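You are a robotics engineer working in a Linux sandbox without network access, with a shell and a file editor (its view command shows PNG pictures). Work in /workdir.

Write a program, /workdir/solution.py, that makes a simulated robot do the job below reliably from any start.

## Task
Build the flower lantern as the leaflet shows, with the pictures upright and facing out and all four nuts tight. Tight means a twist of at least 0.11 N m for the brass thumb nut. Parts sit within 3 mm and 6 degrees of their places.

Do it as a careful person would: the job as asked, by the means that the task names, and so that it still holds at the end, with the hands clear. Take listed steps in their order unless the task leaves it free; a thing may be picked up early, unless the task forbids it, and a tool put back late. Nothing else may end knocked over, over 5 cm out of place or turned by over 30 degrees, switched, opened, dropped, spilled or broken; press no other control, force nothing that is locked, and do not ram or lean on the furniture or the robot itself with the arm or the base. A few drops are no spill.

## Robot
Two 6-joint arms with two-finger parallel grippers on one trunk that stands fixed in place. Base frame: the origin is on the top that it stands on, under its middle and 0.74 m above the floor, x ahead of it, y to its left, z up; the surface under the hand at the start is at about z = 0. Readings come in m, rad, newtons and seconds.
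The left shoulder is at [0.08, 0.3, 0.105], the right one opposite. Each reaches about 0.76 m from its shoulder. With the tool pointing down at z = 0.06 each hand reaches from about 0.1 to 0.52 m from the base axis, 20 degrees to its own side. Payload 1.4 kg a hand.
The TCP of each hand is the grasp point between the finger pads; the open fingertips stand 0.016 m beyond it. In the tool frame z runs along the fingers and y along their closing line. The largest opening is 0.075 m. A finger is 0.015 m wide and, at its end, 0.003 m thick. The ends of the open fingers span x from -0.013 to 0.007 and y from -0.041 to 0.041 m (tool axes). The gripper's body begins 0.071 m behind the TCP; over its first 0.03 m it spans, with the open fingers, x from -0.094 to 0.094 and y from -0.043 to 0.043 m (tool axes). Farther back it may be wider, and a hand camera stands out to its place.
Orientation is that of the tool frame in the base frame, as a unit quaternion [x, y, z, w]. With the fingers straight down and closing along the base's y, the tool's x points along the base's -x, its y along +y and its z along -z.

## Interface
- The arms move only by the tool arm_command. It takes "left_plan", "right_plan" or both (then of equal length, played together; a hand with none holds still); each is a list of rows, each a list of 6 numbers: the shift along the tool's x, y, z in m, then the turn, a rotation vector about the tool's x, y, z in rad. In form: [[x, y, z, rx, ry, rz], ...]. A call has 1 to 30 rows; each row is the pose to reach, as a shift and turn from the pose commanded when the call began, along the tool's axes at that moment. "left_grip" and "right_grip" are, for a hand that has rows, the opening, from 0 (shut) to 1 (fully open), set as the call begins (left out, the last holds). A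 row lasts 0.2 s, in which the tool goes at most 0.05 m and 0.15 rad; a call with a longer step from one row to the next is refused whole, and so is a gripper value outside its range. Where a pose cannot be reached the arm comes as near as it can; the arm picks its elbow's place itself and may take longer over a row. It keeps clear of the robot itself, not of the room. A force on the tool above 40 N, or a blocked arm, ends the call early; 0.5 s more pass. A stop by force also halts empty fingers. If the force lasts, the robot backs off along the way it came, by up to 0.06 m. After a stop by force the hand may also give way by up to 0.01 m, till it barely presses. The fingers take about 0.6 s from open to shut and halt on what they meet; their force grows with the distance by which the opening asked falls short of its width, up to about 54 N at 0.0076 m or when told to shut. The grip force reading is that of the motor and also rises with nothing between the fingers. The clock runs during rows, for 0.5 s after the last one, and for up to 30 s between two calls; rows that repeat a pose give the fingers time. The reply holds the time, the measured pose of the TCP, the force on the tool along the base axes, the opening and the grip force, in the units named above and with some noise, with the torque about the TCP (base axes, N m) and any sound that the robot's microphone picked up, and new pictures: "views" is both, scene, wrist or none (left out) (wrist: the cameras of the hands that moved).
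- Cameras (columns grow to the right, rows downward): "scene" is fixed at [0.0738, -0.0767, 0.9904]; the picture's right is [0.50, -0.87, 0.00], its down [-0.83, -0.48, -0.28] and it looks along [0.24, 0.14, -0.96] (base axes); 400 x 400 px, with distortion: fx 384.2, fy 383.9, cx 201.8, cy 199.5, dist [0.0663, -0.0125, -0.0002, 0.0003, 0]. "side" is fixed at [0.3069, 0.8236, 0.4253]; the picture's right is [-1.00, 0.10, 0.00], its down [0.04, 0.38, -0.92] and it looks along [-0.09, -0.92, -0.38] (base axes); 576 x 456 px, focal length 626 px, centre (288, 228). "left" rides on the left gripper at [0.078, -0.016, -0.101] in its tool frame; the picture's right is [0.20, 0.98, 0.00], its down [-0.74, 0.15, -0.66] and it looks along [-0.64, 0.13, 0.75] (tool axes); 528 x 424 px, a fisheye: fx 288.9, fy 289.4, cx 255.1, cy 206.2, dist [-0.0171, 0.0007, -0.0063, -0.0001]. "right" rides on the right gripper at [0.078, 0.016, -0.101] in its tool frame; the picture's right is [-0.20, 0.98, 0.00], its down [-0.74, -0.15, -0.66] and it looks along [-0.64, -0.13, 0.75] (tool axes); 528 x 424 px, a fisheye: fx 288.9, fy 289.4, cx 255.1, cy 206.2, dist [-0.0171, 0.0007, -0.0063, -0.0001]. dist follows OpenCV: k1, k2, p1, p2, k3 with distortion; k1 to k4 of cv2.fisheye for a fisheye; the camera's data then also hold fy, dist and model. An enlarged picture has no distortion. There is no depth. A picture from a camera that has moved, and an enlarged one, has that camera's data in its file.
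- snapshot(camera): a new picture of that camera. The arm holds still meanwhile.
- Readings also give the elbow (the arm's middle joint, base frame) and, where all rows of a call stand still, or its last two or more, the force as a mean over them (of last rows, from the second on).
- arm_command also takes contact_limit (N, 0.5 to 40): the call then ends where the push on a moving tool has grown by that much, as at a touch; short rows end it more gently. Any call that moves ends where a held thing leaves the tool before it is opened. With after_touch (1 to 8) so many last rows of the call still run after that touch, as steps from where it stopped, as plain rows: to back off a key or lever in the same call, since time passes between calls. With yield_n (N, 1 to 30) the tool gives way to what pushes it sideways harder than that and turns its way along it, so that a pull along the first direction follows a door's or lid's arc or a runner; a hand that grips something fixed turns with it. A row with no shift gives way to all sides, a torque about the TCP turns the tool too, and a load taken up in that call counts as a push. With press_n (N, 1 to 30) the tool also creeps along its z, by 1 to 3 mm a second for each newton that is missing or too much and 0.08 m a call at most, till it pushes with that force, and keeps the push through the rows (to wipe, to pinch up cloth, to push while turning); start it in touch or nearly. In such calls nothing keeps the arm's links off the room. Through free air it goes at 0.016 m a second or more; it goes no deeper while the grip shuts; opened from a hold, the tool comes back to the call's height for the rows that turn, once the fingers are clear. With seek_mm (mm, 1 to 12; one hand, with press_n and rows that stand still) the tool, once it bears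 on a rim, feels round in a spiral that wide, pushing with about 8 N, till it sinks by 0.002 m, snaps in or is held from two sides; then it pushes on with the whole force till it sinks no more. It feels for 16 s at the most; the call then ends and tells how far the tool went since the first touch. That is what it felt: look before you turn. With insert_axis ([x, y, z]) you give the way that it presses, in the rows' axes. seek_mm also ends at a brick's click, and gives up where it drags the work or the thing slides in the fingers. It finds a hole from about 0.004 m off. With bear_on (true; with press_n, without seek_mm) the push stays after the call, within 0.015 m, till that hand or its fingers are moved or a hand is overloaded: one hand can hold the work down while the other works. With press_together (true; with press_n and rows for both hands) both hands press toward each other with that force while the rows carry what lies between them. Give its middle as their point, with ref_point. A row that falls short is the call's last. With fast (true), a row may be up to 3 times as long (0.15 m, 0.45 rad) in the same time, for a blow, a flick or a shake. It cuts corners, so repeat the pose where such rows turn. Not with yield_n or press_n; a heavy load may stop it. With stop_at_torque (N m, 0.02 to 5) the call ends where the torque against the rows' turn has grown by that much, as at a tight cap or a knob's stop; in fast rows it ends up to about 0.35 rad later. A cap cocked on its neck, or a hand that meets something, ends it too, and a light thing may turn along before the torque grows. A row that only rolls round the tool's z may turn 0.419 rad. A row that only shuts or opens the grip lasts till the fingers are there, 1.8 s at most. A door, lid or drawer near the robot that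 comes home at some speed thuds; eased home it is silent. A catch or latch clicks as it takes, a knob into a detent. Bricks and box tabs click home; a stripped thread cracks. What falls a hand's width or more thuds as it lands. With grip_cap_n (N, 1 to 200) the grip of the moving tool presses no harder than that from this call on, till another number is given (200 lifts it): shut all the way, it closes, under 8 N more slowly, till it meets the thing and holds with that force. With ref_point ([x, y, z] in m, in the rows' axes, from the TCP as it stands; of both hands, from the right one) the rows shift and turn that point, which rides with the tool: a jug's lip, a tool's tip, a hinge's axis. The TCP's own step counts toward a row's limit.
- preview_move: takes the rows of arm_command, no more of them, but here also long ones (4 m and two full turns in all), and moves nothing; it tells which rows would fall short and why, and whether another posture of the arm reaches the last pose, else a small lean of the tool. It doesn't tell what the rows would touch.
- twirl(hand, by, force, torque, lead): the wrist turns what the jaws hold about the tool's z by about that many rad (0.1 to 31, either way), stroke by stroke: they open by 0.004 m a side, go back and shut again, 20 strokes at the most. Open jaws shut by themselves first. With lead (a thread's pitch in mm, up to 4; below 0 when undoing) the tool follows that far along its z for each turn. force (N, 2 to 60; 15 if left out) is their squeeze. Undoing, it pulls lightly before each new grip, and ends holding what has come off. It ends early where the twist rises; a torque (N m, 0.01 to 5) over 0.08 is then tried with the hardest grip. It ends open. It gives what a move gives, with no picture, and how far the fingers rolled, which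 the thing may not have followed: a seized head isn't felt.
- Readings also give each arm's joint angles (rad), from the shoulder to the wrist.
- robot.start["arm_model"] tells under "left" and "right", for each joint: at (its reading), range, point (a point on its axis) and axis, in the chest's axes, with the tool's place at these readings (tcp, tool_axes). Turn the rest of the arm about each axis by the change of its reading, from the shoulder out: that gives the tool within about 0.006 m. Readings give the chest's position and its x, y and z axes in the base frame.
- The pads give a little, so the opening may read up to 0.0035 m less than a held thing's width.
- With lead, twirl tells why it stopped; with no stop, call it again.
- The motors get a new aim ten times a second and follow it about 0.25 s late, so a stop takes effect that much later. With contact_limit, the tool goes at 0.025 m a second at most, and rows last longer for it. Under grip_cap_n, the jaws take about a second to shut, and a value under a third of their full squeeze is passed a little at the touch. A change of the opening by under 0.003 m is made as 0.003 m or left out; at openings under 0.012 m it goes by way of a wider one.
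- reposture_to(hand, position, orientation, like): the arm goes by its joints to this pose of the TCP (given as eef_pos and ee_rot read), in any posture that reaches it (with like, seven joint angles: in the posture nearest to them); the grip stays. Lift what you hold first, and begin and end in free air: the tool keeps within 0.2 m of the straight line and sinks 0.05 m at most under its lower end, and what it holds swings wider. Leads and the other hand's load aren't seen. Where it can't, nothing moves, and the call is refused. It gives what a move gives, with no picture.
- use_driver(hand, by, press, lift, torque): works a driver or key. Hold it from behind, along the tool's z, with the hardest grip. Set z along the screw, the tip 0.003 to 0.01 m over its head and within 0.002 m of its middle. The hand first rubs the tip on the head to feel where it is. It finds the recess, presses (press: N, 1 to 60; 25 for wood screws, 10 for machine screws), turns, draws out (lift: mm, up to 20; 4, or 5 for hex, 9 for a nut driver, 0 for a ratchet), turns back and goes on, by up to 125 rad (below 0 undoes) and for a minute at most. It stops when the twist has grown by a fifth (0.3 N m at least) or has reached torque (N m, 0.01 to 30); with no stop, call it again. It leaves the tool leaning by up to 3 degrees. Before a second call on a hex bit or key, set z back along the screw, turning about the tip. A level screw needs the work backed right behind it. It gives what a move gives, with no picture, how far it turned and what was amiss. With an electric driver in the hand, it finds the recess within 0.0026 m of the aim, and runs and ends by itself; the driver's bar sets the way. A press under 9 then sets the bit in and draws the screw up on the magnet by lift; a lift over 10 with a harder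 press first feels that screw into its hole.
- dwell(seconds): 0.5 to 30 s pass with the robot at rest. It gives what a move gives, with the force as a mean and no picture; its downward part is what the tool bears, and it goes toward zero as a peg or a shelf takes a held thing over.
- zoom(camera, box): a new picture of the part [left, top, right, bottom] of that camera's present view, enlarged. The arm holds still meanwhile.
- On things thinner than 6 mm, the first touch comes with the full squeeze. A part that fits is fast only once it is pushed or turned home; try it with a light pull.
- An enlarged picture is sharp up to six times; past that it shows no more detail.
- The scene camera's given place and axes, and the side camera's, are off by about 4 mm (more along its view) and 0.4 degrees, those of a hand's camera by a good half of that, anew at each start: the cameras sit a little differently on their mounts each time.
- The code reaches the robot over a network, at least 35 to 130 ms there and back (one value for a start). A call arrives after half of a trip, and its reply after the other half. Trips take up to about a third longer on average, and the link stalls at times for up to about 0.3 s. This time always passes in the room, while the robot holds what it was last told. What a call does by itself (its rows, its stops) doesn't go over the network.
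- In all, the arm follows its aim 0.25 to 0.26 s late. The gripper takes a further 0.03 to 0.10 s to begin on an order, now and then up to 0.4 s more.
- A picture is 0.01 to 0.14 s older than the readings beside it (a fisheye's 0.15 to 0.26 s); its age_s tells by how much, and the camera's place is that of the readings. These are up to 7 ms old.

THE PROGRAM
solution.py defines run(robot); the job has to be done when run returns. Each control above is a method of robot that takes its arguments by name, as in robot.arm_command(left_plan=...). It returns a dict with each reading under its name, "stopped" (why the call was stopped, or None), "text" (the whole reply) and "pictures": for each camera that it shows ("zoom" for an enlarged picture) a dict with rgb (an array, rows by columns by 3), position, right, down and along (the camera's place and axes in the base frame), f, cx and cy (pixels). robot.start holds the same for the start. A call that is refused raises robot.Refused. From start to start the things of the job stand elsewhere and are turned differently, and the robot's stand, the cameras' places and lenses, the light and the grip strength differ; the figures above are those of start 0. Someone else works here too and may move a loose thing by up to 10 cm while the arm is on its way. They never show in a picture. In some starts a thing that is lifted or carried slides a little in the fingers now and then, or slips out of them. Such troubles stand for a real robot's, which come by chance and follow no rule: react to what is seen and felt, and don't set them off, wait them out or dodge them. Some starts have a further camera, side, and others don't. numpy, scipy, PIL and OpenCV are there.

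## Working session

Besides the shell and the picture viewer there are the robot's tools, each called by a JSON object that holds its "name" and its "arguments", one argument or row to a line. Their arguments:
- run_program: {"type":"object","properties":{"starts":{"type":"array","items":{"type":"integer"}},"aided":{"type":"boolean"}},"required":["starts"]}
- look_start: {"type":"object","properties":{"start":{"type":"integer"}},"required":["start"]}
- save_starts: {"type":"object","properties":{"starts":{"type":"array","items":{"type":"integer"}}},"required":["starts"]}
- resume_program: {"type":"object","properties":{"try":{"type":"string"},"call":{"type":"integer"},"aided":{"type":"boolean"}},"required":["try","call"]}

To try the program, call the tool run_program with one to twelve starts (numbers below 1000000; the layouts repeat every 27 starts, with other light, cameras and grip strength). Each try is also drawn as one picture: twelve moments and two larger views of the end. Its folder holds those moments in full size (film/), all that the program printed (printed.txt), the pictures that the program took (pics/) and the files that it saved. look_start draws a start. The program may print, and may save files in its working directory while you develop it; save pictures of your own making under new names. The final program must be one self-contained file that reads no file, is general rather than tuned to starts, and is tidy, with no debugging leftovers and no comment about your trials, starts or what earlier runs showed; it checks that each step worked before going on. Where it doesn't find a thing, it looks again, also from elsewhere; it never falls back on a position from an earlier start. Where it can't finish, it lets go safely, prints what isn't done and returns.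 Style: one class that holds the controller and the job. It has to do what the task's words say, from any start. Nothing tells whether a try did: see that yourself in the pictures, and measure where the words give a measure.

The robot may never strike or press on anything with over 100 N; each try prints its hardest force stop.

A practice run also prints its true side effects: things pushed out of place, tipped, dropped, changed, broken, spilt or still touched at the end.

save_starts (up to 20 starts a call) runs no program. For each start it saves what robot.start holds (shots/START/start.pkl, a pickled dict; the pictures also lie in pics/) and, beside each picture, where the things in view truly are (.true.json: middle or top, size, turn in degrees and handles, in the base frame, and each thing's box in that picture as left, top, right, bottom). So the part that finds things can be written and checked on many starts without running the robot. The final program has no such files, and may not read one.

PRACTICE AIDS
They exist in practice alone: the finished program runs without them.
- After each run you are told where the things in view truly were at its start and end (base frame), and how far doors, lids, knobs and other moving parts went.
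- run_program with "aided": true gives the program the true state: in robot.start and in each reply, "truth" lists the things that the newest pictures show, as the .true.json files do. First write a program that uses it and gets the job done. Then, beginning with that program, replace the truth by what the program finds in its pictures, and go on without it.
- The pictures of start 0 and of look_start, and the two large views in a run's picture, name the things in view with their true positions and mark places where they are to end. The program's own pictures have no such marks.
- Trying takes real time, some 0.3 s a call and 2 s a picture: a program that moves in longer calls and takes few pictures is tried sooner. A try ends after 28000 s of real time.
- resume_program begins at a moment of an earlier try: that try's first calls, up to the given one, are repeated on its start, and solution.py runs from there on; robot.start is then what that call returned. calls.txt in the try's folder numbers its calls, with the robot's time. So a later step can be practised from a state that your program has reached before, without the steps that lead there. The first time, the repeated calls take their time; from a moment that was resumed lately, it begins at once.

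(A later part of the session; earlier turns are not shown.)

View /workdir/start0/pics/000_scene.png

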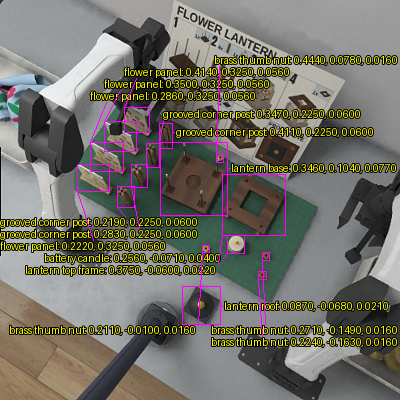

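View /workdir/start0/pics/000_side.png

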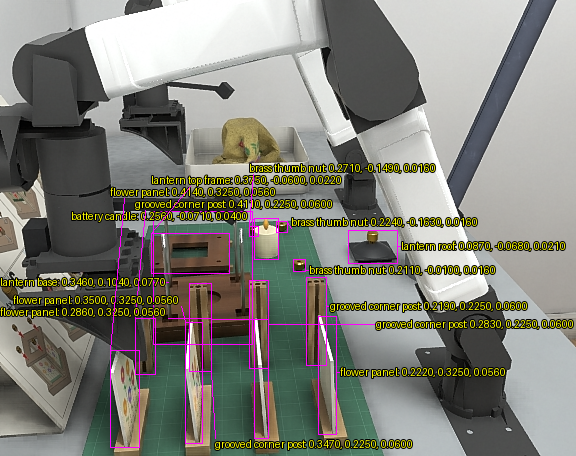

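```bash
cd /workdir; python3 lay.py; cat dev/mont.py dev/show.py; cat dev/e3.py; cat lay.py
```

```text
--- 0 L [0.3968, 0.297, 0.1106] R [0.3964, -0.2964, 0.1189] scene [ 0.0738 -0.0767  0.9904] 384 (400, 400, 3) True
   ttery candle (0.256,-0.071,0.040;-7,0) [0.038, 0.038, 0.061]
   ss thumb nut (0.211,-0.010,0.016;90,0) (0.224,-0.163,0.016;119,0) (0.271,-0.149,0.016;145,0) (0.444,0.078,0.016;75,0) [0.018, 0.018, 0.014]
   flower panel (0.222,0.325,0.056;-90,3) (0.286,0.325,0.056;-90,3) (0.350,0.325,0.056;-90,3) (0.414,0.325,0.056;-90,3) [0.079, 0.003, 0.095]
    corner post (0.219,0.225,0.060;-90,0) (0.283,0.225,0.060;-90,0) (0.347,0.225,0.060;-90,0) (0.411,0.225,0.060;-90,0) [0.018, 0.018, 0.102]
   lantern base (0.346,0.104,0.077;-176,0) [0.13, 0.13, 0.135]
   lantern roof (0.087,-0.068,0.021;-180,0) [0.066, 0.066, 0.041]
   rn top frame (0.375,-0.060,0.022;-90,0) [0.12, 0.12, 0.008]
--- 1 L [0.3985, 0.2966, 0.1127] R [0.3945, -0.2974, 0.121] scene [0.2959 0.5105 0.8524] 408 (400, 400, 3) True
   ttery candle (0.488,-0.535,0.040;-152,0) [0.038, 0.038, 0.061]
   ss thumb nut (0.154,-0.432,0.007;-19,0) (0.261,-0.360,0.016;90,0) (0.319,-0.280,0.016;-49,0) (0.366,-0.499,0.016;36,0) [0.018, 0.018, 0.014]
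   flower panel (0.272,-0.025,0.056;-90,3) (0.336,-0.025,0.056;-90,3) (0.400,-0.025,0.056;-90,3) (0.464,-0.025,0.056;-90,3) [0.079, 0.003, 0.095]
    corner post (0.269,-0.125,0.060;-90,0) (0.333,-0.125,0.060;-90,0) (0.397,-0.125,0.060;-90,0) (0.461,-0.125,0.060;-90,0) [0.018, 0.018, 0.102]
   lantern base (0.435,-0.240,0.077;108,0) [0.13, 0.13, 0.135]
   lantern roof (0.157,-0.559,0.021;1,0) [0.066, 0.066, 0.041]
   rn top frame (0.425,-0.410,0.022;-90,0) [0.12, 0.12, 0.008]
--- 2 L [0.3976, 0.2968, 0.1225] R [0.3982, -0.2966, 0.1191] scene [ 0.146  -0.0848  0.9739] 426 (400, 400, 3) True
   ttery candle (0.393,-0.214,0.040;-180,0) [0.038, 0.038, 0.061]
   ss thumb nut (0.261,-0.060,0.016;90,0) (0.308,-0.289,0.007;154,180) (0.313,-0.060,0.016;90,0) (0.500,0.012,0.016;-56,0) [0.018, 0.018, 0.014]
   flower panel (0.272,0.275,0.056;-90,3) (0.336,0.275,0.056;-90,3) (0.400,0.275,0.056;-90,3) (0.464,0.275,0.056;-90,3) [0.079, 0.003, 0.095]
    corner post (0.269,0.175,0.060;-90,0) (0.333,0.175,0.060;-90,0) (0.397,0.175,0.060;-90,0) (0.461,0.175,0.060;-90,0) [0.018, 0.018, 0.102]
   lantern base (0.365,0.065,0.077;-111,0) [0.13, 0.13, 0.135]
   lantern roof (0.257,-0.167,0.030;145,0) [0.066, 0.066, 0.041]
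   rn top frame (0.425,-0.110,0.022;-90,0) [0.12, 0.12, 0.008]
--- 3 L [0.3954, 0.2969, 0.1104] R [0.3971, -0.297, 0.1181] scene [ 0.0308 -0.0367  0.9774] 397 (400, 400, 3) True
   ttery candle (0.344,-0.179,0.040;-77,0) 
   ss thumb nut (0.224,-0.065,0.016;-143,0) (0.229,0.040,0.016;89,0) (0.240,-0.116,0.016;104,0) (0.422,0.052,0.016;-63,0) 
   flower panel (0.222,0.325,0.056;-90,3) (0.286,0.325,0.056;-90,3) (0.350,0.325,0.056;-90,3) (0.414,0.325,0.056;-90,3) 
    corner post (0.219,0.225,0.060;-90,0) (0.283,0.225,0.060;-90,0) (0.347,0.225,0.060;-90,0) (0.411,0.225,0.060;-90,0) 
   lantern base (0.315,0.100,0.077;-90,0) 
   lantern roof (0.099,-0.082,0.021;-75,0) 
   rn top frame (0.375,-0.060,0.022;-90,0) 
--- 4 L [0.3968, 0.2969, 0.1187] R [0.3981, -0.2965, 0.11] scene [ 0.0123 -0.1128  0.9723] 462 (400, 400, 3) True
   ttery candle (0.406,-0.164,0.040;-90,0) 
   ss thumb nut (0.155,-0.104,0.007;-81,0) (0.231,-0.003,0.016;90,0) (0.389,0.037,0.016;118,0) (0.437,0.147,0.016;30,0) 
   flower panel (0.239,0.332,0.056;-90,3) (0.303,0.333,0.056;-90,3) (0.367,0.333,0.056;-90,3) (0.431,0.333,0.056;-90,3) 
    corner post (0.237,0.232,0.060;-90,0) (0.301,0.233,0.060;-90,0) (0.365,0.233,0.060;-90,0) (0.429,0.233,0.060;-90,0) 
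   lantern base (0.265,0.133,0.077;-80,0) 
   lantern roof (0.231,-0.107,0.030;65,0) 
   rn top frame (0.395,-0.052,0.022;-90,0) 
--- 5 L [0.3983, 0.2965, 0.1137] R [0.3947, -0.2968, 0.1217] scene [ 0.0784 -0.228   0.9496] 445 (400, 400, 3) True
   ttery candle (0.422,0.119,0.040;-173,0) 
   ss thumb nut (0.070,-0.114,0.007;128,0) (0.216,0.039,0.016;-109,0) (0.263,-0.010,0.016;90,0) (0.325,-0.182,0.016;-29,0) 
   flower panel (0.222,0.325,0.056;-90,3) (0.286,0.325,0.056;-90,3) (0.350,0.325,0.056;-90,3) (0.414,0.325,0.056;-90,3) 
    corner post (0.219,0.225,0.060;-90,0) (0.283,0.225,0.060;-90,0) (0.347,0.225,0.060;-90,0) (0.411,0.225,0.060;-90,0) 
   lantern base (0.315,0.100,0.077;-90,0) 
   lantern roof (0.238,-0.098,0.030;107,0) 
   rn top frame (0.376,-0.049,0.022;-93,0) 
--- 6 L [0.3901, 0.2207, 0.1178] R [0.3975, -0.297, 0.1172] scene [ 0.1108 -0.2165  0.9567] 436 (400, 400, 3) True
   ttery candle (0.482,-0.166,0.040;151,0) 
   ss thumb nut (0.265,0.023,0.016;132,0) (0.283,-0.054,0.016;-65,0) (0.308,-0.014,0.016;90,0) (0.312,0.023,0.016;-149,0) 
   flower panel (0.264,0.320,0.056;-90,3) (0.328,0.321,0.056;-90,3) (0.392,0.321,0.056;-90,3) (0.456,0.322,0.056;-90,3) 
    corner post (0.263,0.220,0.060;-90,0) (0.327,0.221,0.060;-90,0) (0.391,0.221,0.060;-90,0) (0.455,0.222,0.060;-90,0) 
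   lantern base (0.405,0.124,0.077;5,0) 
   lantern roof (0.232,-0.130,0.030;87,0) 
   rn top frame (0.421,-0.063,0.022;-90,0) 
--- 7 L [0.3984, 0.2962, 0.1138] R [0.3982, -0.2967, 0.1154] scene [ 0.0107 -0.0288  0.9662] 423 (400, 400, 3) True
   ttery candle (0.389,-0.174,0.040;-89,0) 
   ss thumb nut (0.078,-0.089,0.007;-50,0) (0.232,0.050,0.016;-138,0) (0.304,-0.152,0.016;59,0) (0.424,0.030,0.016;-69,0) 
   flower panel (0.218,0.321,0.056;-89,3) (0.282,0.322,0.056;-89,3) (0.346,0.323,0.056;-89,3) (0.410,0.323,0.056;-89,3) 
    corner post (0.217,0.221,0.060;-89,0) (0.281,0.222,0.060;-89,0) (0.345,0.223,0.060;-89,0) (0.409,0.223,0.060;-89,0) 
   lantern base (0.399,0.126,0.077;-6,0) 
   lantern roof (0.204,-0.083,0.030;155,0) 
   rn top frame (0.377,-0.062,0.022;-89,0) 
--- 8 L [0.397, 0.2965, 0.1106] R [0.3971, -0.2968, 0.1189] scene [ 0.2836 -0.2678  1.1135] 413 (400, 400, 3) True
   ttery candle (0.360,-0.505,0.040;123,0) 
   ss thumb nut (0.227,-0.447,0.016;-155,0) (0.285,-0.352,0.016;59,0) (0.328,-0.435,0.016;-109,0) (0.477,-0.299,0.016;-75,0) 
   flower panel (0.275,-0.020,0.056;-91,3) (0.339,-0.021,0.056;-91,3) (0.403,-0.022,0.056;-91,3) (0.467,-0.023,0.056;-91,3) 
    corner post (0.271,-0.120,0.060;-91,0) (0.335,-0.121,0.060;-91,0) (0.399,-0.122,0.060;-91,0) (0.463,-0.123,0.060;-91,0) 
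   lantern base (0.367,-0.249,0.077;-93,0) 
   lantern roof (0.257,-0.570,0.027;24,11) 
   rn top frame (0.453,-0.398,0.022;-95,0) 
--- 9 L [0.3975, 0.2967, 0.1094] R [0.3971, -0.2983, 0.1179] scene [-0.1212 -0.2539  1.3932] 486 (400, 400, 3) True
   ttery candle (0.498,-0.501,0.040;-176,0) 
   ss thumb nut (0.239,-0.498,0.016;83,0) (0.265,-0.354,0.016;90,0) (0.340,-0.300,0.016;-136,0) (0.472,-0.175,0.016;-97,0) 
   flower panel (0.276,-0.019,0.056;-90,3) (0.340,-0.019,0.056;-90,3) (0.404,-0.019,0.056;-90,3) (0.468,-0.019,0.056;-90,3) 
    corner post (0.273,-0.119,0.060;-90,0) (0.337,-0.119,0.060;-90,0) (0.401,-0.119,0.060;-90,0) (0.465,-0.119,0.060;-90,0) 
   lantern base (0.444,-0.256,0.077;175,0) 
   lantern roof (0.274,-0.576,0.026;-107,10) 
   rn top frame (0.429,-0.404,0.022;-90,0) 
--- 10 L [0.3957, 0.2964, 0.1102] R [0.1881, -0.623, 0.1174] scene [ 0.0499 -0.0249  1.0696] 388 (400, 400, 3) True
   ttery candle (0.379,-0.523,0.040;61,0) 
   ss thumb nut (0.193,-0.534,0.007;62,180) (0.274,-0.362,0.016;144,0) (0.330,-0.398,0.016;-172,0) (0.472,-0.276,0.016;97,0) 
   flower panel (0.272,-0.025,0.056;-90,3) (0.336,-0.025,0.056;-90,3) (0.400,-0.025,0.056;-90,3) (0.464,-0.025,0.056;-90,3) 
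    corner post (0.269,-0.125,0.060;-90,0) (0.333,-0.125,0.060;-90,0) (0.397,-0.125,0.060;-90,0) (0.461,-0.125,0.060;-90,0) 
   lantern base (0.365,-0.250,0.077;-90,0) 
   lantern roof (0.284,-0.474,0.030;-177,0) 
   rn top frame (0.460,-0.406,0.022;79,0) 
--- 11 L [0.3968, 0.2965, 0.1102] R [0.3969, -0.2972, 0.1193] scene [0.3661 0.032  1.0452] 470 (400, 400, 3) True
   ttery candle (0.362,-0.429,0.040;-140,0) 
   ss thumb nut (0.266,-0.204,0.016;106,0) (0.289,-0.354,0.016;-34,0) (0.480,-0.192,0.016;-117,0) (0.481,-0.121,0.016;-99,0) 
   flower panel (0.263,0.069,0.056;-87,3) (0.327,0.072,0.056;-87,3) (0.391,0.075,0.056;-87,3) (0.455,0.078,0.056;-87,3) 
    corner post (0.265,-0.031,0.060;-87,0) (0.329,-0.028,0.060;-87,0) (0.393,-0.025,0.060;-87,0) (0.457,-0.022,0.060;-87,0) 
   lantern base (0.367,-0.152,0.077;-87,0) 
   lantern roof (0.275,-0.433,0.030;61,0) 
   rn top frame (0.434,-0.309,0.022;-87,0) 
--- 12 L [0.3987, 0.2967, 0.1158] R [0.3979, -0.2964, 0.1065] scene [ 0.0476 -0.2183  0.9539] 495 (400, 400, 3) True
   ttery candle (0.333,-0.168,0.040;-64,0) 
   ss thumb nut (0.135,-0.114,0.007;154,0) (0.214,0.002,0.016;90,0) (0.266,0.003,0.016;90,0) (0.439,0.073,0.016;-13,0) 
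   flower panel (0.223,0.337,0.056;-90,3) (0.287,0.338,0.056;-90,3) (0.351,0.338,0.056;-90,3) (0.415,0.338,0.056;-90,3) 
    corner post (0.221,0.237,0.060;-90,0) (0.285,0.238,0.060;-90,0) (0.349,0.238,0.060;-90,0) (0.413,0.238,0.060;-90,0) 
   lantern base (0.291,0.112,0.077;89,0) 
   lantern roof (0.212,-0.138,0.030;-120,0) 
   rn top frame (0.378,-0.047,0.022;-90,0) 
--- 13 L [0.3971, 0.2963, 0.1091] R [0.3987, -0.2967, 0.1177] scene [ 0.1354 -0.9255  0.7095] 399 (400, 400, 3) True
   ttery candle (0.435,-0.522,0.040;-90,0) 
   ss thumb nut (0.147,-0.426,0.007;-121,0) (0.288,-0.335,0.016;127,0) (0.307,-0.281,0.016;-71,0) (0.488,-0.523,0.016;-136,0) 
   flower panel (0.272,-0.025,0.056;-90,3) (0.336,-0.025,0.056;-90,3) (0.400,-0.025,0.056;-90,3) (0.464,-0.025,0.056;-90,3) 
    corner post (0.269,-0.125,0.060;-90,0) (0.333,-0.125,0.060;-90,0) (0.397,-0.125,0.060;-90,0) (0.461,-0.125,0.060;-90,0) 
   lantern base (0.420,-0.239,0.077;-108,0) 
   lantern roof (0.262,-0.586,0.026;113,9) 
   rn top frame (0.448,-0.412,0.022;-71,0) 
--- 14 L [0.3972, 0.2967, 0.1033] R [0.3993, -0.2959, 0.1165] scene [ 0.0982 -0.1596  1.0678] 368 (400, 400, 3) True
   ttery candle (0.375,-0.507,0.040;6,0) 
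   ss thumb nut (0.189,-0.492,0.007;-26,0) (0.269,-0.358,0.016;89,0) (0.320,-0.411,0.016;89,0) (0.328,-0.216,0.016;43,0) 
   flower panel (0.285,-0.024,0.056;-91,3) (0.349,-0.025,0.056;-91,3) (0.413,-0.026,0.056;-91,3) (0.477,-0.027,0.056;-91,3) 
    corner post (0.281,-0.124,0.060;-91,0) (0.345,-0.125,0.060;-91,0) (0.409,-0.126,0.060;-91,0) (0.473,-0.127,0.060;-91,0) 
   lantern base (0.444,-0.244,0.077;-84,0) 
   lantern roof (0.283,-0.532,0.030;5,0) 
   rn top frame (0.432,-0.411,0.022;-91,0) 
--- 16 L [0.3975, 0.2967, 0.1096] R [0.3984, -0.2992, 0.1178] scene [-0.2183 -0.8369  0.7072] 475 (400, 400, 3) True
   ttery candle (0.346,-0.625,0.040;3,0) 
   ss thumb nut (0.160,-0.568,0.007;-137,0) (0.276,-0.430,0.016;-110,0) (0.349,-0.447,0.016;-96,0) (0.491,-0.409,0.016;111,0) 
   flower panel (0.275,-0.118,0.056;-89,3) (0.339,-0.117,0.056;-89,3) (0.403,-0.116,0.056;-89,3) (0.467,-0.116,0.056;-89,3) 
    corner post (0.274,-0.218,0.060;-89,0) (0.338,-0.217,0.060;-89,0) (0.402,-0.217,0.060;-89,0) (0.466,-0.216,0.060;-89,0) 
   lantern base (0.371,-0.344,0.077;-90,0) 
   lantern roof (0.244,-0.669,0.027;-21,12) 
   rn top frame (0.433,-0.501,0.022;-89,0) 
--- 17 L [0.3962, 0.2968, 0.1099] R [0.3973, -0.2967, 0.118] scene [ 0.0822 -0.2169  0.9604] 385 (400, 400, 3) True
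   ttery candle (0.326,-0.175,0.040;36,0) 
   ss thumb nut (0.211,0.062,0.016;18,0) (0.219,-0.091,0.016;4,0) (0.263,-0.062,0.016;90,0) (0.263,-0.010,0.016;90,0) 
   flower panel (0.222,0.325,0.056;-90,3) (0.286,0.325,0.056;-90,3) (0.350,0.325,0.056;-90,3) (0.414,0.325,0.056;-90,3) 
    corner post (0.219,0.225,0.060;-90,0) (0.283,0.225,0.060;-90,0) (0.347,0.225,0.060;-90,0) (0.411,0.225,0.060;-90,0) 
   lantern base (0.337,0.108,0.077;-161,0) 
   lantern roof (0.098,-0.092,0.021;-22,0) 
   rn top frame (0.375,-0.060,0.022;-90,0) 
--- 18 L [0.3982, 0.297, 0.1489] R [0.3974, -0.297, 0.118] scene [ 0.0786 -0.1653  0.959 ] 402 (400, 400, 3) True
   ttery candle (0.464,-0.177,0.040;-52,0) 
   ss thumb nut (0.261,-0.010,0.016;90,0) (0.281,-0.242,0.007;99,180) (0.325,-0.131,0.016;39,0) (0.487,0.075,0.016;34,0) 
   flower panel (0.272,0.325,0.056;-90,3) (0.336,0.325,0.056;-90,3) (0.400,0.325,0.056;-90,3) (0.464,0.325,0.056;-90,3) 
    corner post (0.269,0.225,0.060;-90,0) (0.333,0.225,0.060;-90,0) (0.397,0.225,0.060;-90,0) (0.461,0.225,0.060;-90,0) 
   lantern base (0.322,0.109,0.077;-23,0) 
   lantern roof (0.156,-0.102,0.021;-47,0) 
   rn top frame (0.425,-0.060,0.022;-90,0) 
--- 19 L [0.3888, 0.2204, 0.1136] R [0.3975, -0.2971, 0.1185] scene [ 0.15   -0.2327  0.9552] 387 (400, 400, 3) True
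   ttery candle (0.397,-0.155,0.040;169,0) 
   ss thumb nut (0.261,-0.010,0.016;90,0) (0.290,-0.136,0.016;-131,0) (0.327,-0.093,0.016;114,0) (0.332,0.004,0.016;-160,0) 
   flower panel (0.272,0.325,0.056;-90,3) (0.336,0.325,0.056;-90,3) (0.400,0.325,0.056;-90,3) (0.464,0.325,0.056;-90,3) 
    corner post (0.269,0.225,0.060;-90,0) (0.333,0.225,0.060;-90,0) (0.397,0.225,0.060;-90,0) (0.461,0.225,0.060;-90,0) 
   lantern base (0.354,0.110,0.077;100,0) 
   lantern roof (0.309,-0.226,0.027;136,11) 
   rn top frame (0.425,-0.060,0.022;-90,0) 
--- 20 L [0.3939, 0.297, 0.1207] R [0.3993, -0.2964, 0.1261] scene [ 0.0161 -0.0764  0.944 ] 392 (400, 400, 3) True
   ttery candle (0.475,0.042,0.040;-15,0) 
   ss thumb nut (0.258,0.018,0.016;-114,0) (0.287,-0.247,0.007;-3,180) (0.299,-0.146,0.016;7,0) (0.442,-0.064,0.016;135,0) 
   flower panel (0.272,0.325,0.056;-90,3) (0.336,0.325,0.056;-90,3) (0.400,0.325,0.056;-90,3) (0.464,0.325,0.056;-90,3) 
    corner post (0.269,0.225,0.060;-90,0) (0.333,0.225,0.060;-90,0) (0.397,0.225,0.060;-90,0) (0.461,0.225,0.060;-90,0) 
   lantern base (0.365,0.100,0.077;-90,0) 
   lantern roof (0.207,-0.082,0.026;-11,12) 
   rn top frame (0.449,-0.163,0.017;88,5) 
--- 21 L [0.3967, 0.2965, 0.1098] R [0.3971, -0.2964, 0.1179] scene [ 0.0777 -0.0497  1.4203] 516 (400, 400, 3) True
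   ttery candle (0.435,-0.522,0.040;-90,0) 
   ss thumb nut (0.141,-0.463,0.007;87,0) (0.261,-0.360,0.016;90,0) (0.364,-0.532,0.016;51,0) (0.472,-0.250,0.016;143,0) 
   flower panel (0.272,-0.025,0.056;-90,3) (0.336,-0.025,0.056;-90,3) (0.400,-0.025,0.056;-90,3) (0.464,-0.025,0.056;-90,3) 
    corner post (0.269,-0.125,0.060;-90,0) (0.333,-0.125,0.060;-90,0) (0.397,-0.125,0.060;-90,0) (0.461,-0.125,0.060;-90,0) 
   lantern base (0.365,-0.250,0.077;-90,0) 
   lantern roof (0.231,-0.472,0.030;76,0) 
   rn top frame (0.450,-0.403,0.022;-94,0) 
--- 22 L [0.3958, 0.297, 0.1036] R [0.399, -0.2971, 0.1159] scene [ 0.4658 -0.3959  1.3691] 529 (400, 400, 3) True
   ttery candle (0.483,-0.414,0.040;131,0) 
   ss thumb nut (0.267,-0.216,0.016;169,0) (0.296,-0.478,0.008;172,90) (0.328,-0.299,0.016;151,0) (0.362,-0.410,0.016;132,0) 
   flower panel (0.272,0.075,0.056;-90,3) (0.336,0.075,0.056;-90,3) (0.400,0.075,0.056;-90,3) (0.464,0.075,0.056;-90,3) 
    corner post (0.269,-0.025,0.060;-90,0) (0.333,-0.025,0.060;-90,0) (0.397,-0.025,0.060;-90,0) (0.461,-0.025,0.060;-90,0) 
   lantern base (0.393,-0.142,0.077;24,0) 
   lantern roof (0.239,-0.387,0.030;57,0) 
   rn top frame (0.425,-0.310,0.022;-90,0) 
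--- 23 L [0.3969, 0.2966, 0.1078] R [0.3985, -0.2966, 0.1167] scene [ 0.0998 -0.2268  1.0817] 327 (400, 400, 3) True
   ttery candle (0.473,-0.525,0.040;-161,0) 
   ss thumb nut (0.190,-0.438,0.007;151,0) (0.265,-0.359,0.016;89,0) (0.311,-0.344,0.016;20,0) (0.353,-0.532,0.016;-81,0) 
   flower panel (0.284,-0.024,0.056;-91,3) (0.348,-0.026,0.056;-91,3) (0.412,-0.028,0.056;-91,3) (0.476,-0.029,0.056;-91,3) 
    corner post (0.279,-0.124,0.060;-91,0) (0.343,-0.126,0.060;-91,0) (0.407,-0.128,0.060;-91,0) (0.471,-0.129,0.060;-91,0) 
   lantern base (0.372,-0.251,0.077;-91,0) 
   lantern roof (0.226,-0.510,0.030;-101,0) 
   rn top frame (0.428,-0.413,0.022;-91,0) 
--- 24 L [0.3985, 0.2961, 0.1033] R [0.3972, -0.2968, 0.1183] scene [0.2548 0.1235 1.0155] 451 (400, 400, 3) True
   ttery candle (0.375,-0.420,0.040;-119,0) 
   ss thumb nut (0.169,-0.365,0.007;168,0) (0.276,-0.218,0.016;-79,0) (0.357,-0.240,0.016;-65,0) (0.478,-0.172,0.016;95,0) 
   flower panel (0.284,0.074,0.056;-89,3) (0.348,0.075,0.056;-89,3) (0.412,0.076,0.056;-89,3) (0.476,0.077,0.056;-89,3) 
    corner post (0.284,-0.026,0.060;-89,0) (0.348,-0.025,0.060;-89,0) (0.412,-0.024,0.060;-89,0) (0.476,-0.023,0.060;-89,0) 
   lantern base (0.382,-0.150,0.077;-89,0) 
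   lantern roof (0.251,-0.425,0.030;174,0) 
   rn top frame (0.445,-0.308,0.022;-89,0) 
--- 25 L [0.3974, 0.2965, 0.1097] R [0.3977, -0.2965, 0.1175] scene [ 0.0281 -0.0495  0.9887] 418 (400, 400, 3) True
   ttery candle (0.431,0.046,0.040;-110,0) 
   ss thumb nut (0.178,-0.144,0.016;-110,0) (0.211,-0.010,0.016;90,0) (0.445,-0.144,0.016;-14,0) (0.447,0.155,0.016;-16,0) 
   flower panel (0.222,0.325,0.056;-90,3) (0.286,0.325,0.056;-90,3) (0.350,0.325,0.056;-90,3) (0.414,0.325,0.056;-90,3) 
    corner post (0.219,0.225,0.060;-90,0) (0.283,0.225,0.060;-90,0) (0.347,0.225,0.060;-90,0) (0.411,0.225,0.060;-90,0) 
   lantern base (0.261,0.105,0.077;24,0) 
   lantern roof (0.141,-0.068,0.025;40,8) 
   rn top frame (0.375,-0.060,0.022;-90,0) 
--- 26 L [0.3972, 0.2965, 0.1088] R [0.398, -0.2978, 0.117] scene [-0.1029 -0.2559  1.4122] 482 (400, 400, 3) True
   ttery candle (0.429,-0.504,0.040;-2,0) 
   ss thumb nut (0.189,-0.486,0.007;29,0) (0.261,-0.360,0.016;90,0) (0.304,-0.497,0.016;-72,0) (0.339,-0.462,0.016;-159,0) 
   flower panel (0.272,-0.025,0.056;-90,3) (0.336,-0.025,0.056;-90,3) (0.400,-0.025,0.056;-90,3) (0.464,-0.025,0.056;-90,3) 
    corner post (0.269,-0.125,0.060;-90,0) (0.333,-0.125,0.060;-90,0) (0.397,-0.125,0.060;-90,0) (0.461,-0.125,0.060;-90,0) 
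   lantern base (0.396,-0.252,0.077;-2,0) 
   lantern roof (0.257,-0.606,0.021;88,0) 
   rn top frame (0.425,-0.410,0.022;-90,0) 
--- 27 L [0.3969, 0.297, 0.1102] R [0.3964, -0.2966, 0.1191] scene [ 0.0184 -0.0145  0.9805] 443 (400, 400, 3) True
   ttery candle (0.256,-0.071,0.040;-7,0) 
   ss thumb nut (0.211,-0.010,0.016;90,0) (0.224,-0.163,0.016;119,0) (0.271,-0.149,0.016;145,0) (0.444,0.078,0.016;75,0) 
   flower panel (0.222,0.325,0.056;-90,3) (0.286,0.325,0.056;-90,3) (0.350,0.325,0.056;-90,3) (0.414,0.325,0.056;-90,3) 
    corner post (0.219,0.225,0.060;-90,0) (0.283,0.225,0.060;-90,0) (0.347,0.225,0.060;-90,0) (0.411,0.225,0.060;-90,0) 
   lantern base (0.346,0.104,0.077;-176,0) 
   lantern roof (0.087,-0.068,0.021;-180,0) 
   rn top frame (0.375,-0.060,0.022;-90,0) 
--- 28 L [0.3983, 0.2966, 0.1127] R [0.3946, -0.2977, 0.1207] scene [-0.0445 -0.4555  1.3844] 529 (400, 400, 3) True
   ttery candle (0.488,-0.535,0.040;-152,0) 
   ss thumb nut (0.154,-0.432,0.007;-19,0) (0.261,-0.360,0.016;90,0) (0.319,-0.280,0.016;-49,0) (0.366,-0.499,0.016;36,0) 
   flower panel (0.272,-0.025,0.056;-90,3) (0.336,-0.025,0.056;-90,3) (0.400,-0.025,0.056;-90,3) (0.464,-0.025,0.056;-90,3) 
    corner post (0.269,-0.125,0.060;-90,0) (0.333,-0.125,0.060;-90,0) (0.397,-0.125,0.060;-90,0) (0.461,-0.125,0.060;-90,0) 
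   lantern base (0.435,-0.241,0.077;108,0) 
   lantern roof (0.157,-0.559,0.021;1,0) 
   rn top frame (0.425,-0.410,0.022;-90,0) 
import sys,cv2,numpy as np,glob
def mont(ims,cols,out='/workdir/m.png',scale=1,labels=None):
    h=max(i.shape[0] for i in ims);w=max(i.shape[1] for i in ims)
    rows=(len(ims)+cols-1)//cols; M=np.zeros((rows*h,cols*w,3),np.uint8)
    for k,i in enumerate(ims):
        y,x=k//cols*h,k%cols*w; M[y:y+i.shape[0],x:x+i.shape[1]]=i
        if labels: cv2.putText(M,str(labels[k]),(x+3,y+16),0,.55,(255,255,0),2)
    if scale!=1: M=cv2.resize(M,None,fx=scale,fy=scale,interpolation=cv2.INTER_AREA if scale<1 else cv2.INTER_CUBIC)
    cv2.imwrite(out,M)
if __name__=='__main__':
    d=sys.argv[1]; cols=int(sys.argv[2]); sc=float(sys.argv[3])
    fs=[f for p in sys.argv[4:] for f in sorted(glob.glob(f'/workdir/runs/{d}*/{p if "/" in p else "pics/"+p}*.png'))]
    mont([cv2.imread(f) for f in fs],cols,scale=sc,labels=[f.split('/')[-1][:-4] for f in fs])
import sys
from vis1 import *
from mont import mont
L=list(logpics(sys.argv[1])); idx=eval(sys.argv[4]) if len(sys.argv)>4 else range(len(L))
print(len(L))
mont([L[i][1].rgb[...,::-1] if L[i][0]['k']['camera'] not in SIDE else L[i][1].rgb[::-1,::-1,::-1] for i in idx],int(sys.argv[2]),scale=float(sys.argv[3]),labels=[f'{i} {L[i][0]["tag"]}' for i in idx])
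def run(robot):
    b=Bot(robot); D=np.radians
    park={h:tool([.25,.42*s,.24],D(30*s),D(30)) for h,s in SIDE.items()}
    for h in SIDE:
        T=b.cmd[h].copy(); T[2,3]=.15; T[0,3]-=.02; b.go(h,T); b.repo(h,tool([.33,.3*SIDE[h],.22],0,D(25))); b.jgo(h,park[h])
    for az,g in ((0,1),(0,0),(90,0),(90,1)):
        b.jgo('left',tool([.28,.16,.2],0,D(25))); b.jgo('left',tool([.26,.15,.175],D(az),0) if az==0 else tool([.3,.2,.165],D(-90),0),hold=3,grip=g,views='wrist')
        p=b.meas('left')[:3,3]
        b.zat('side',p+[0,0,.09],.14,f'grip{az}_{g}'); b.zat('side',p+[0,0,.02],.045,f'tip{az}_{g}'); b.zoom('left',[130,110,390,370],f'own{az}_{g}')
    b.jgo('left',tool([.28,.16,.22],0,D(25)))
    def look(h,p,az,t,*targets):
        b.jgo(h,tool(p,D(az),D(t)),hold=2)
        b.zoom(h,[110,0,410,240],h+' wide')
        for n,P,r in targets: b.zat(h,np.array(P),r,h+' '+n)
    look('left',[.24,.225,.15],0,0,('post',[.219,.225,.111],.016),('post2',[.219,.225,.06],.06),('panel',[.222,.325,.06],.07))
    look('left',[.25,.29,.15],-40,0,('post',[.219,.225,.111],.016),('post2',[.283,.225,.06],.06),('panel',[.222,.325,.06],.07))
    look('left',[.31,.13,.2],-20,12,('rod',[.27,.145,.135],.014),('pocket',[.27,.145,.03],.025),('recess',[.315,.1,.03],.035),('base',[.315,.1,.03],.09))
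    b.jgo('left',park['left'])
    b.jgo('right',tool([.25,-.2,.2],D(30),D(20)))
    look('right',[.25,-.11,.06],45,5,('nut',[.24,-.116,.016],.016),('nut',[.224,-.065,.016],.016))
    look('right',[.21,-.14,.05],45,30,('nut',[.24,-.116,.016],.014))
    look('right',[.36,-.06,.1],30,0,('frame',[.375,-.06,.026],.085),('hole',[.33,-.105,.026],.02))
    look('right',[.33,-.19,.1],20,15,('candle',[.344,-.179,.04],.04),('frame',[.375,-.06,.026],.085))
    b.jgo('right',tool([.2,-.15,.15],D(50),D(15)))
    look('right',[.12,-.1,.09],60,15,('roof',[.099,-.082,.02],.05))
    look('right',[.11,-.15,.05],75,28,('roof',[.099,-.082,.02],.05))
    b.jgo('right',tool([.2,-.15,.18],D(50),D(15)));b.jgo('right',park['right'])
    for n,P,r in (('roof',[.099,-.082,.02],.045),('candle',[.344,-.179,.04],.05),('base',[.315,.1,.07],.09),('nut',[.24,-.116,.016],.03),('stand',[.32,.325,.05],.13),('leaf',[.55,.1,.1],.25)):
        b.zat('side',np.array(P),r,'side '+n)
    for y in (-.1,.1,.3): b.zat('scene',np.array([.315,y,.01]),.17,'scene')
    b.zat('scene',np.array([.55,.1,.1]),.3,'scene leaf')
    b.save()
import pickle,json,glob,os,numpy as np
for s in sorted(int(x) for x in os.listdir('shots')):
    if not os.path.exists(f'shots/{s}/start.pkl'): continue
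    d=pickle.load(open(f'shots/{s}/start.pkl','rb'))
    T={}
    for f in glob.glob(f'shots/{s}/pics/*.true.json'):
        for t in json.load(open(f))['things']:
            T[(t['name'],tuple(t['centre']))]=t
    print('---',s,'L',d['left_eef_pos'],'R',d['right_eef_pos'],'scene',d['pictures']['scene']['position'],round(d['pictures']['scene']['f']),d['pictures']['scene']['rgb'].shape, 'side' in d['pictures'])
    for n in sorted(set(k[0] for k in T)):
        print('  ',n[-12:].rjust(12),' '.join(f"({t['centre'][0]:.3f},{t['centre'][1]:.3f},{t['centre'][2]:.3f};{t['yaw']:.0f},{t['tilt']})" for k,t in sorted(T.items()) if k[0]==n), [t['size'] for k,t in T.items() if k[0]==n][0] if s<3 else '')
```

```bash
cd /workdir/dev; python3 show.py '007*' 4 0.75 'range(12)'; cp ../m.png ../m2.png; python3 show.py '007*' 4 0.75 'range(12,28)'; cp ../m.png ../m3.png;  python3 show.py '007*' 4 0.75 'range(28,46)'
```

```text
43
43
43Traceback (most recent call last):
  File "/workdir/dev/show.py", line 6, in <module>
    mont([L[i][1].rgb[...,::-1] if L[i][0]['k']['camera'] not in SIDE else L[i][1].rgb[::-1,::-1,::-1] for i in idx],int(sys.argv[2]),scale=float(sys.argv[3]),labels=[f'{i} {L[i][0]["tag"]}' for i in idx])
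                                   ~^^^
IndexError: list index out of range
```

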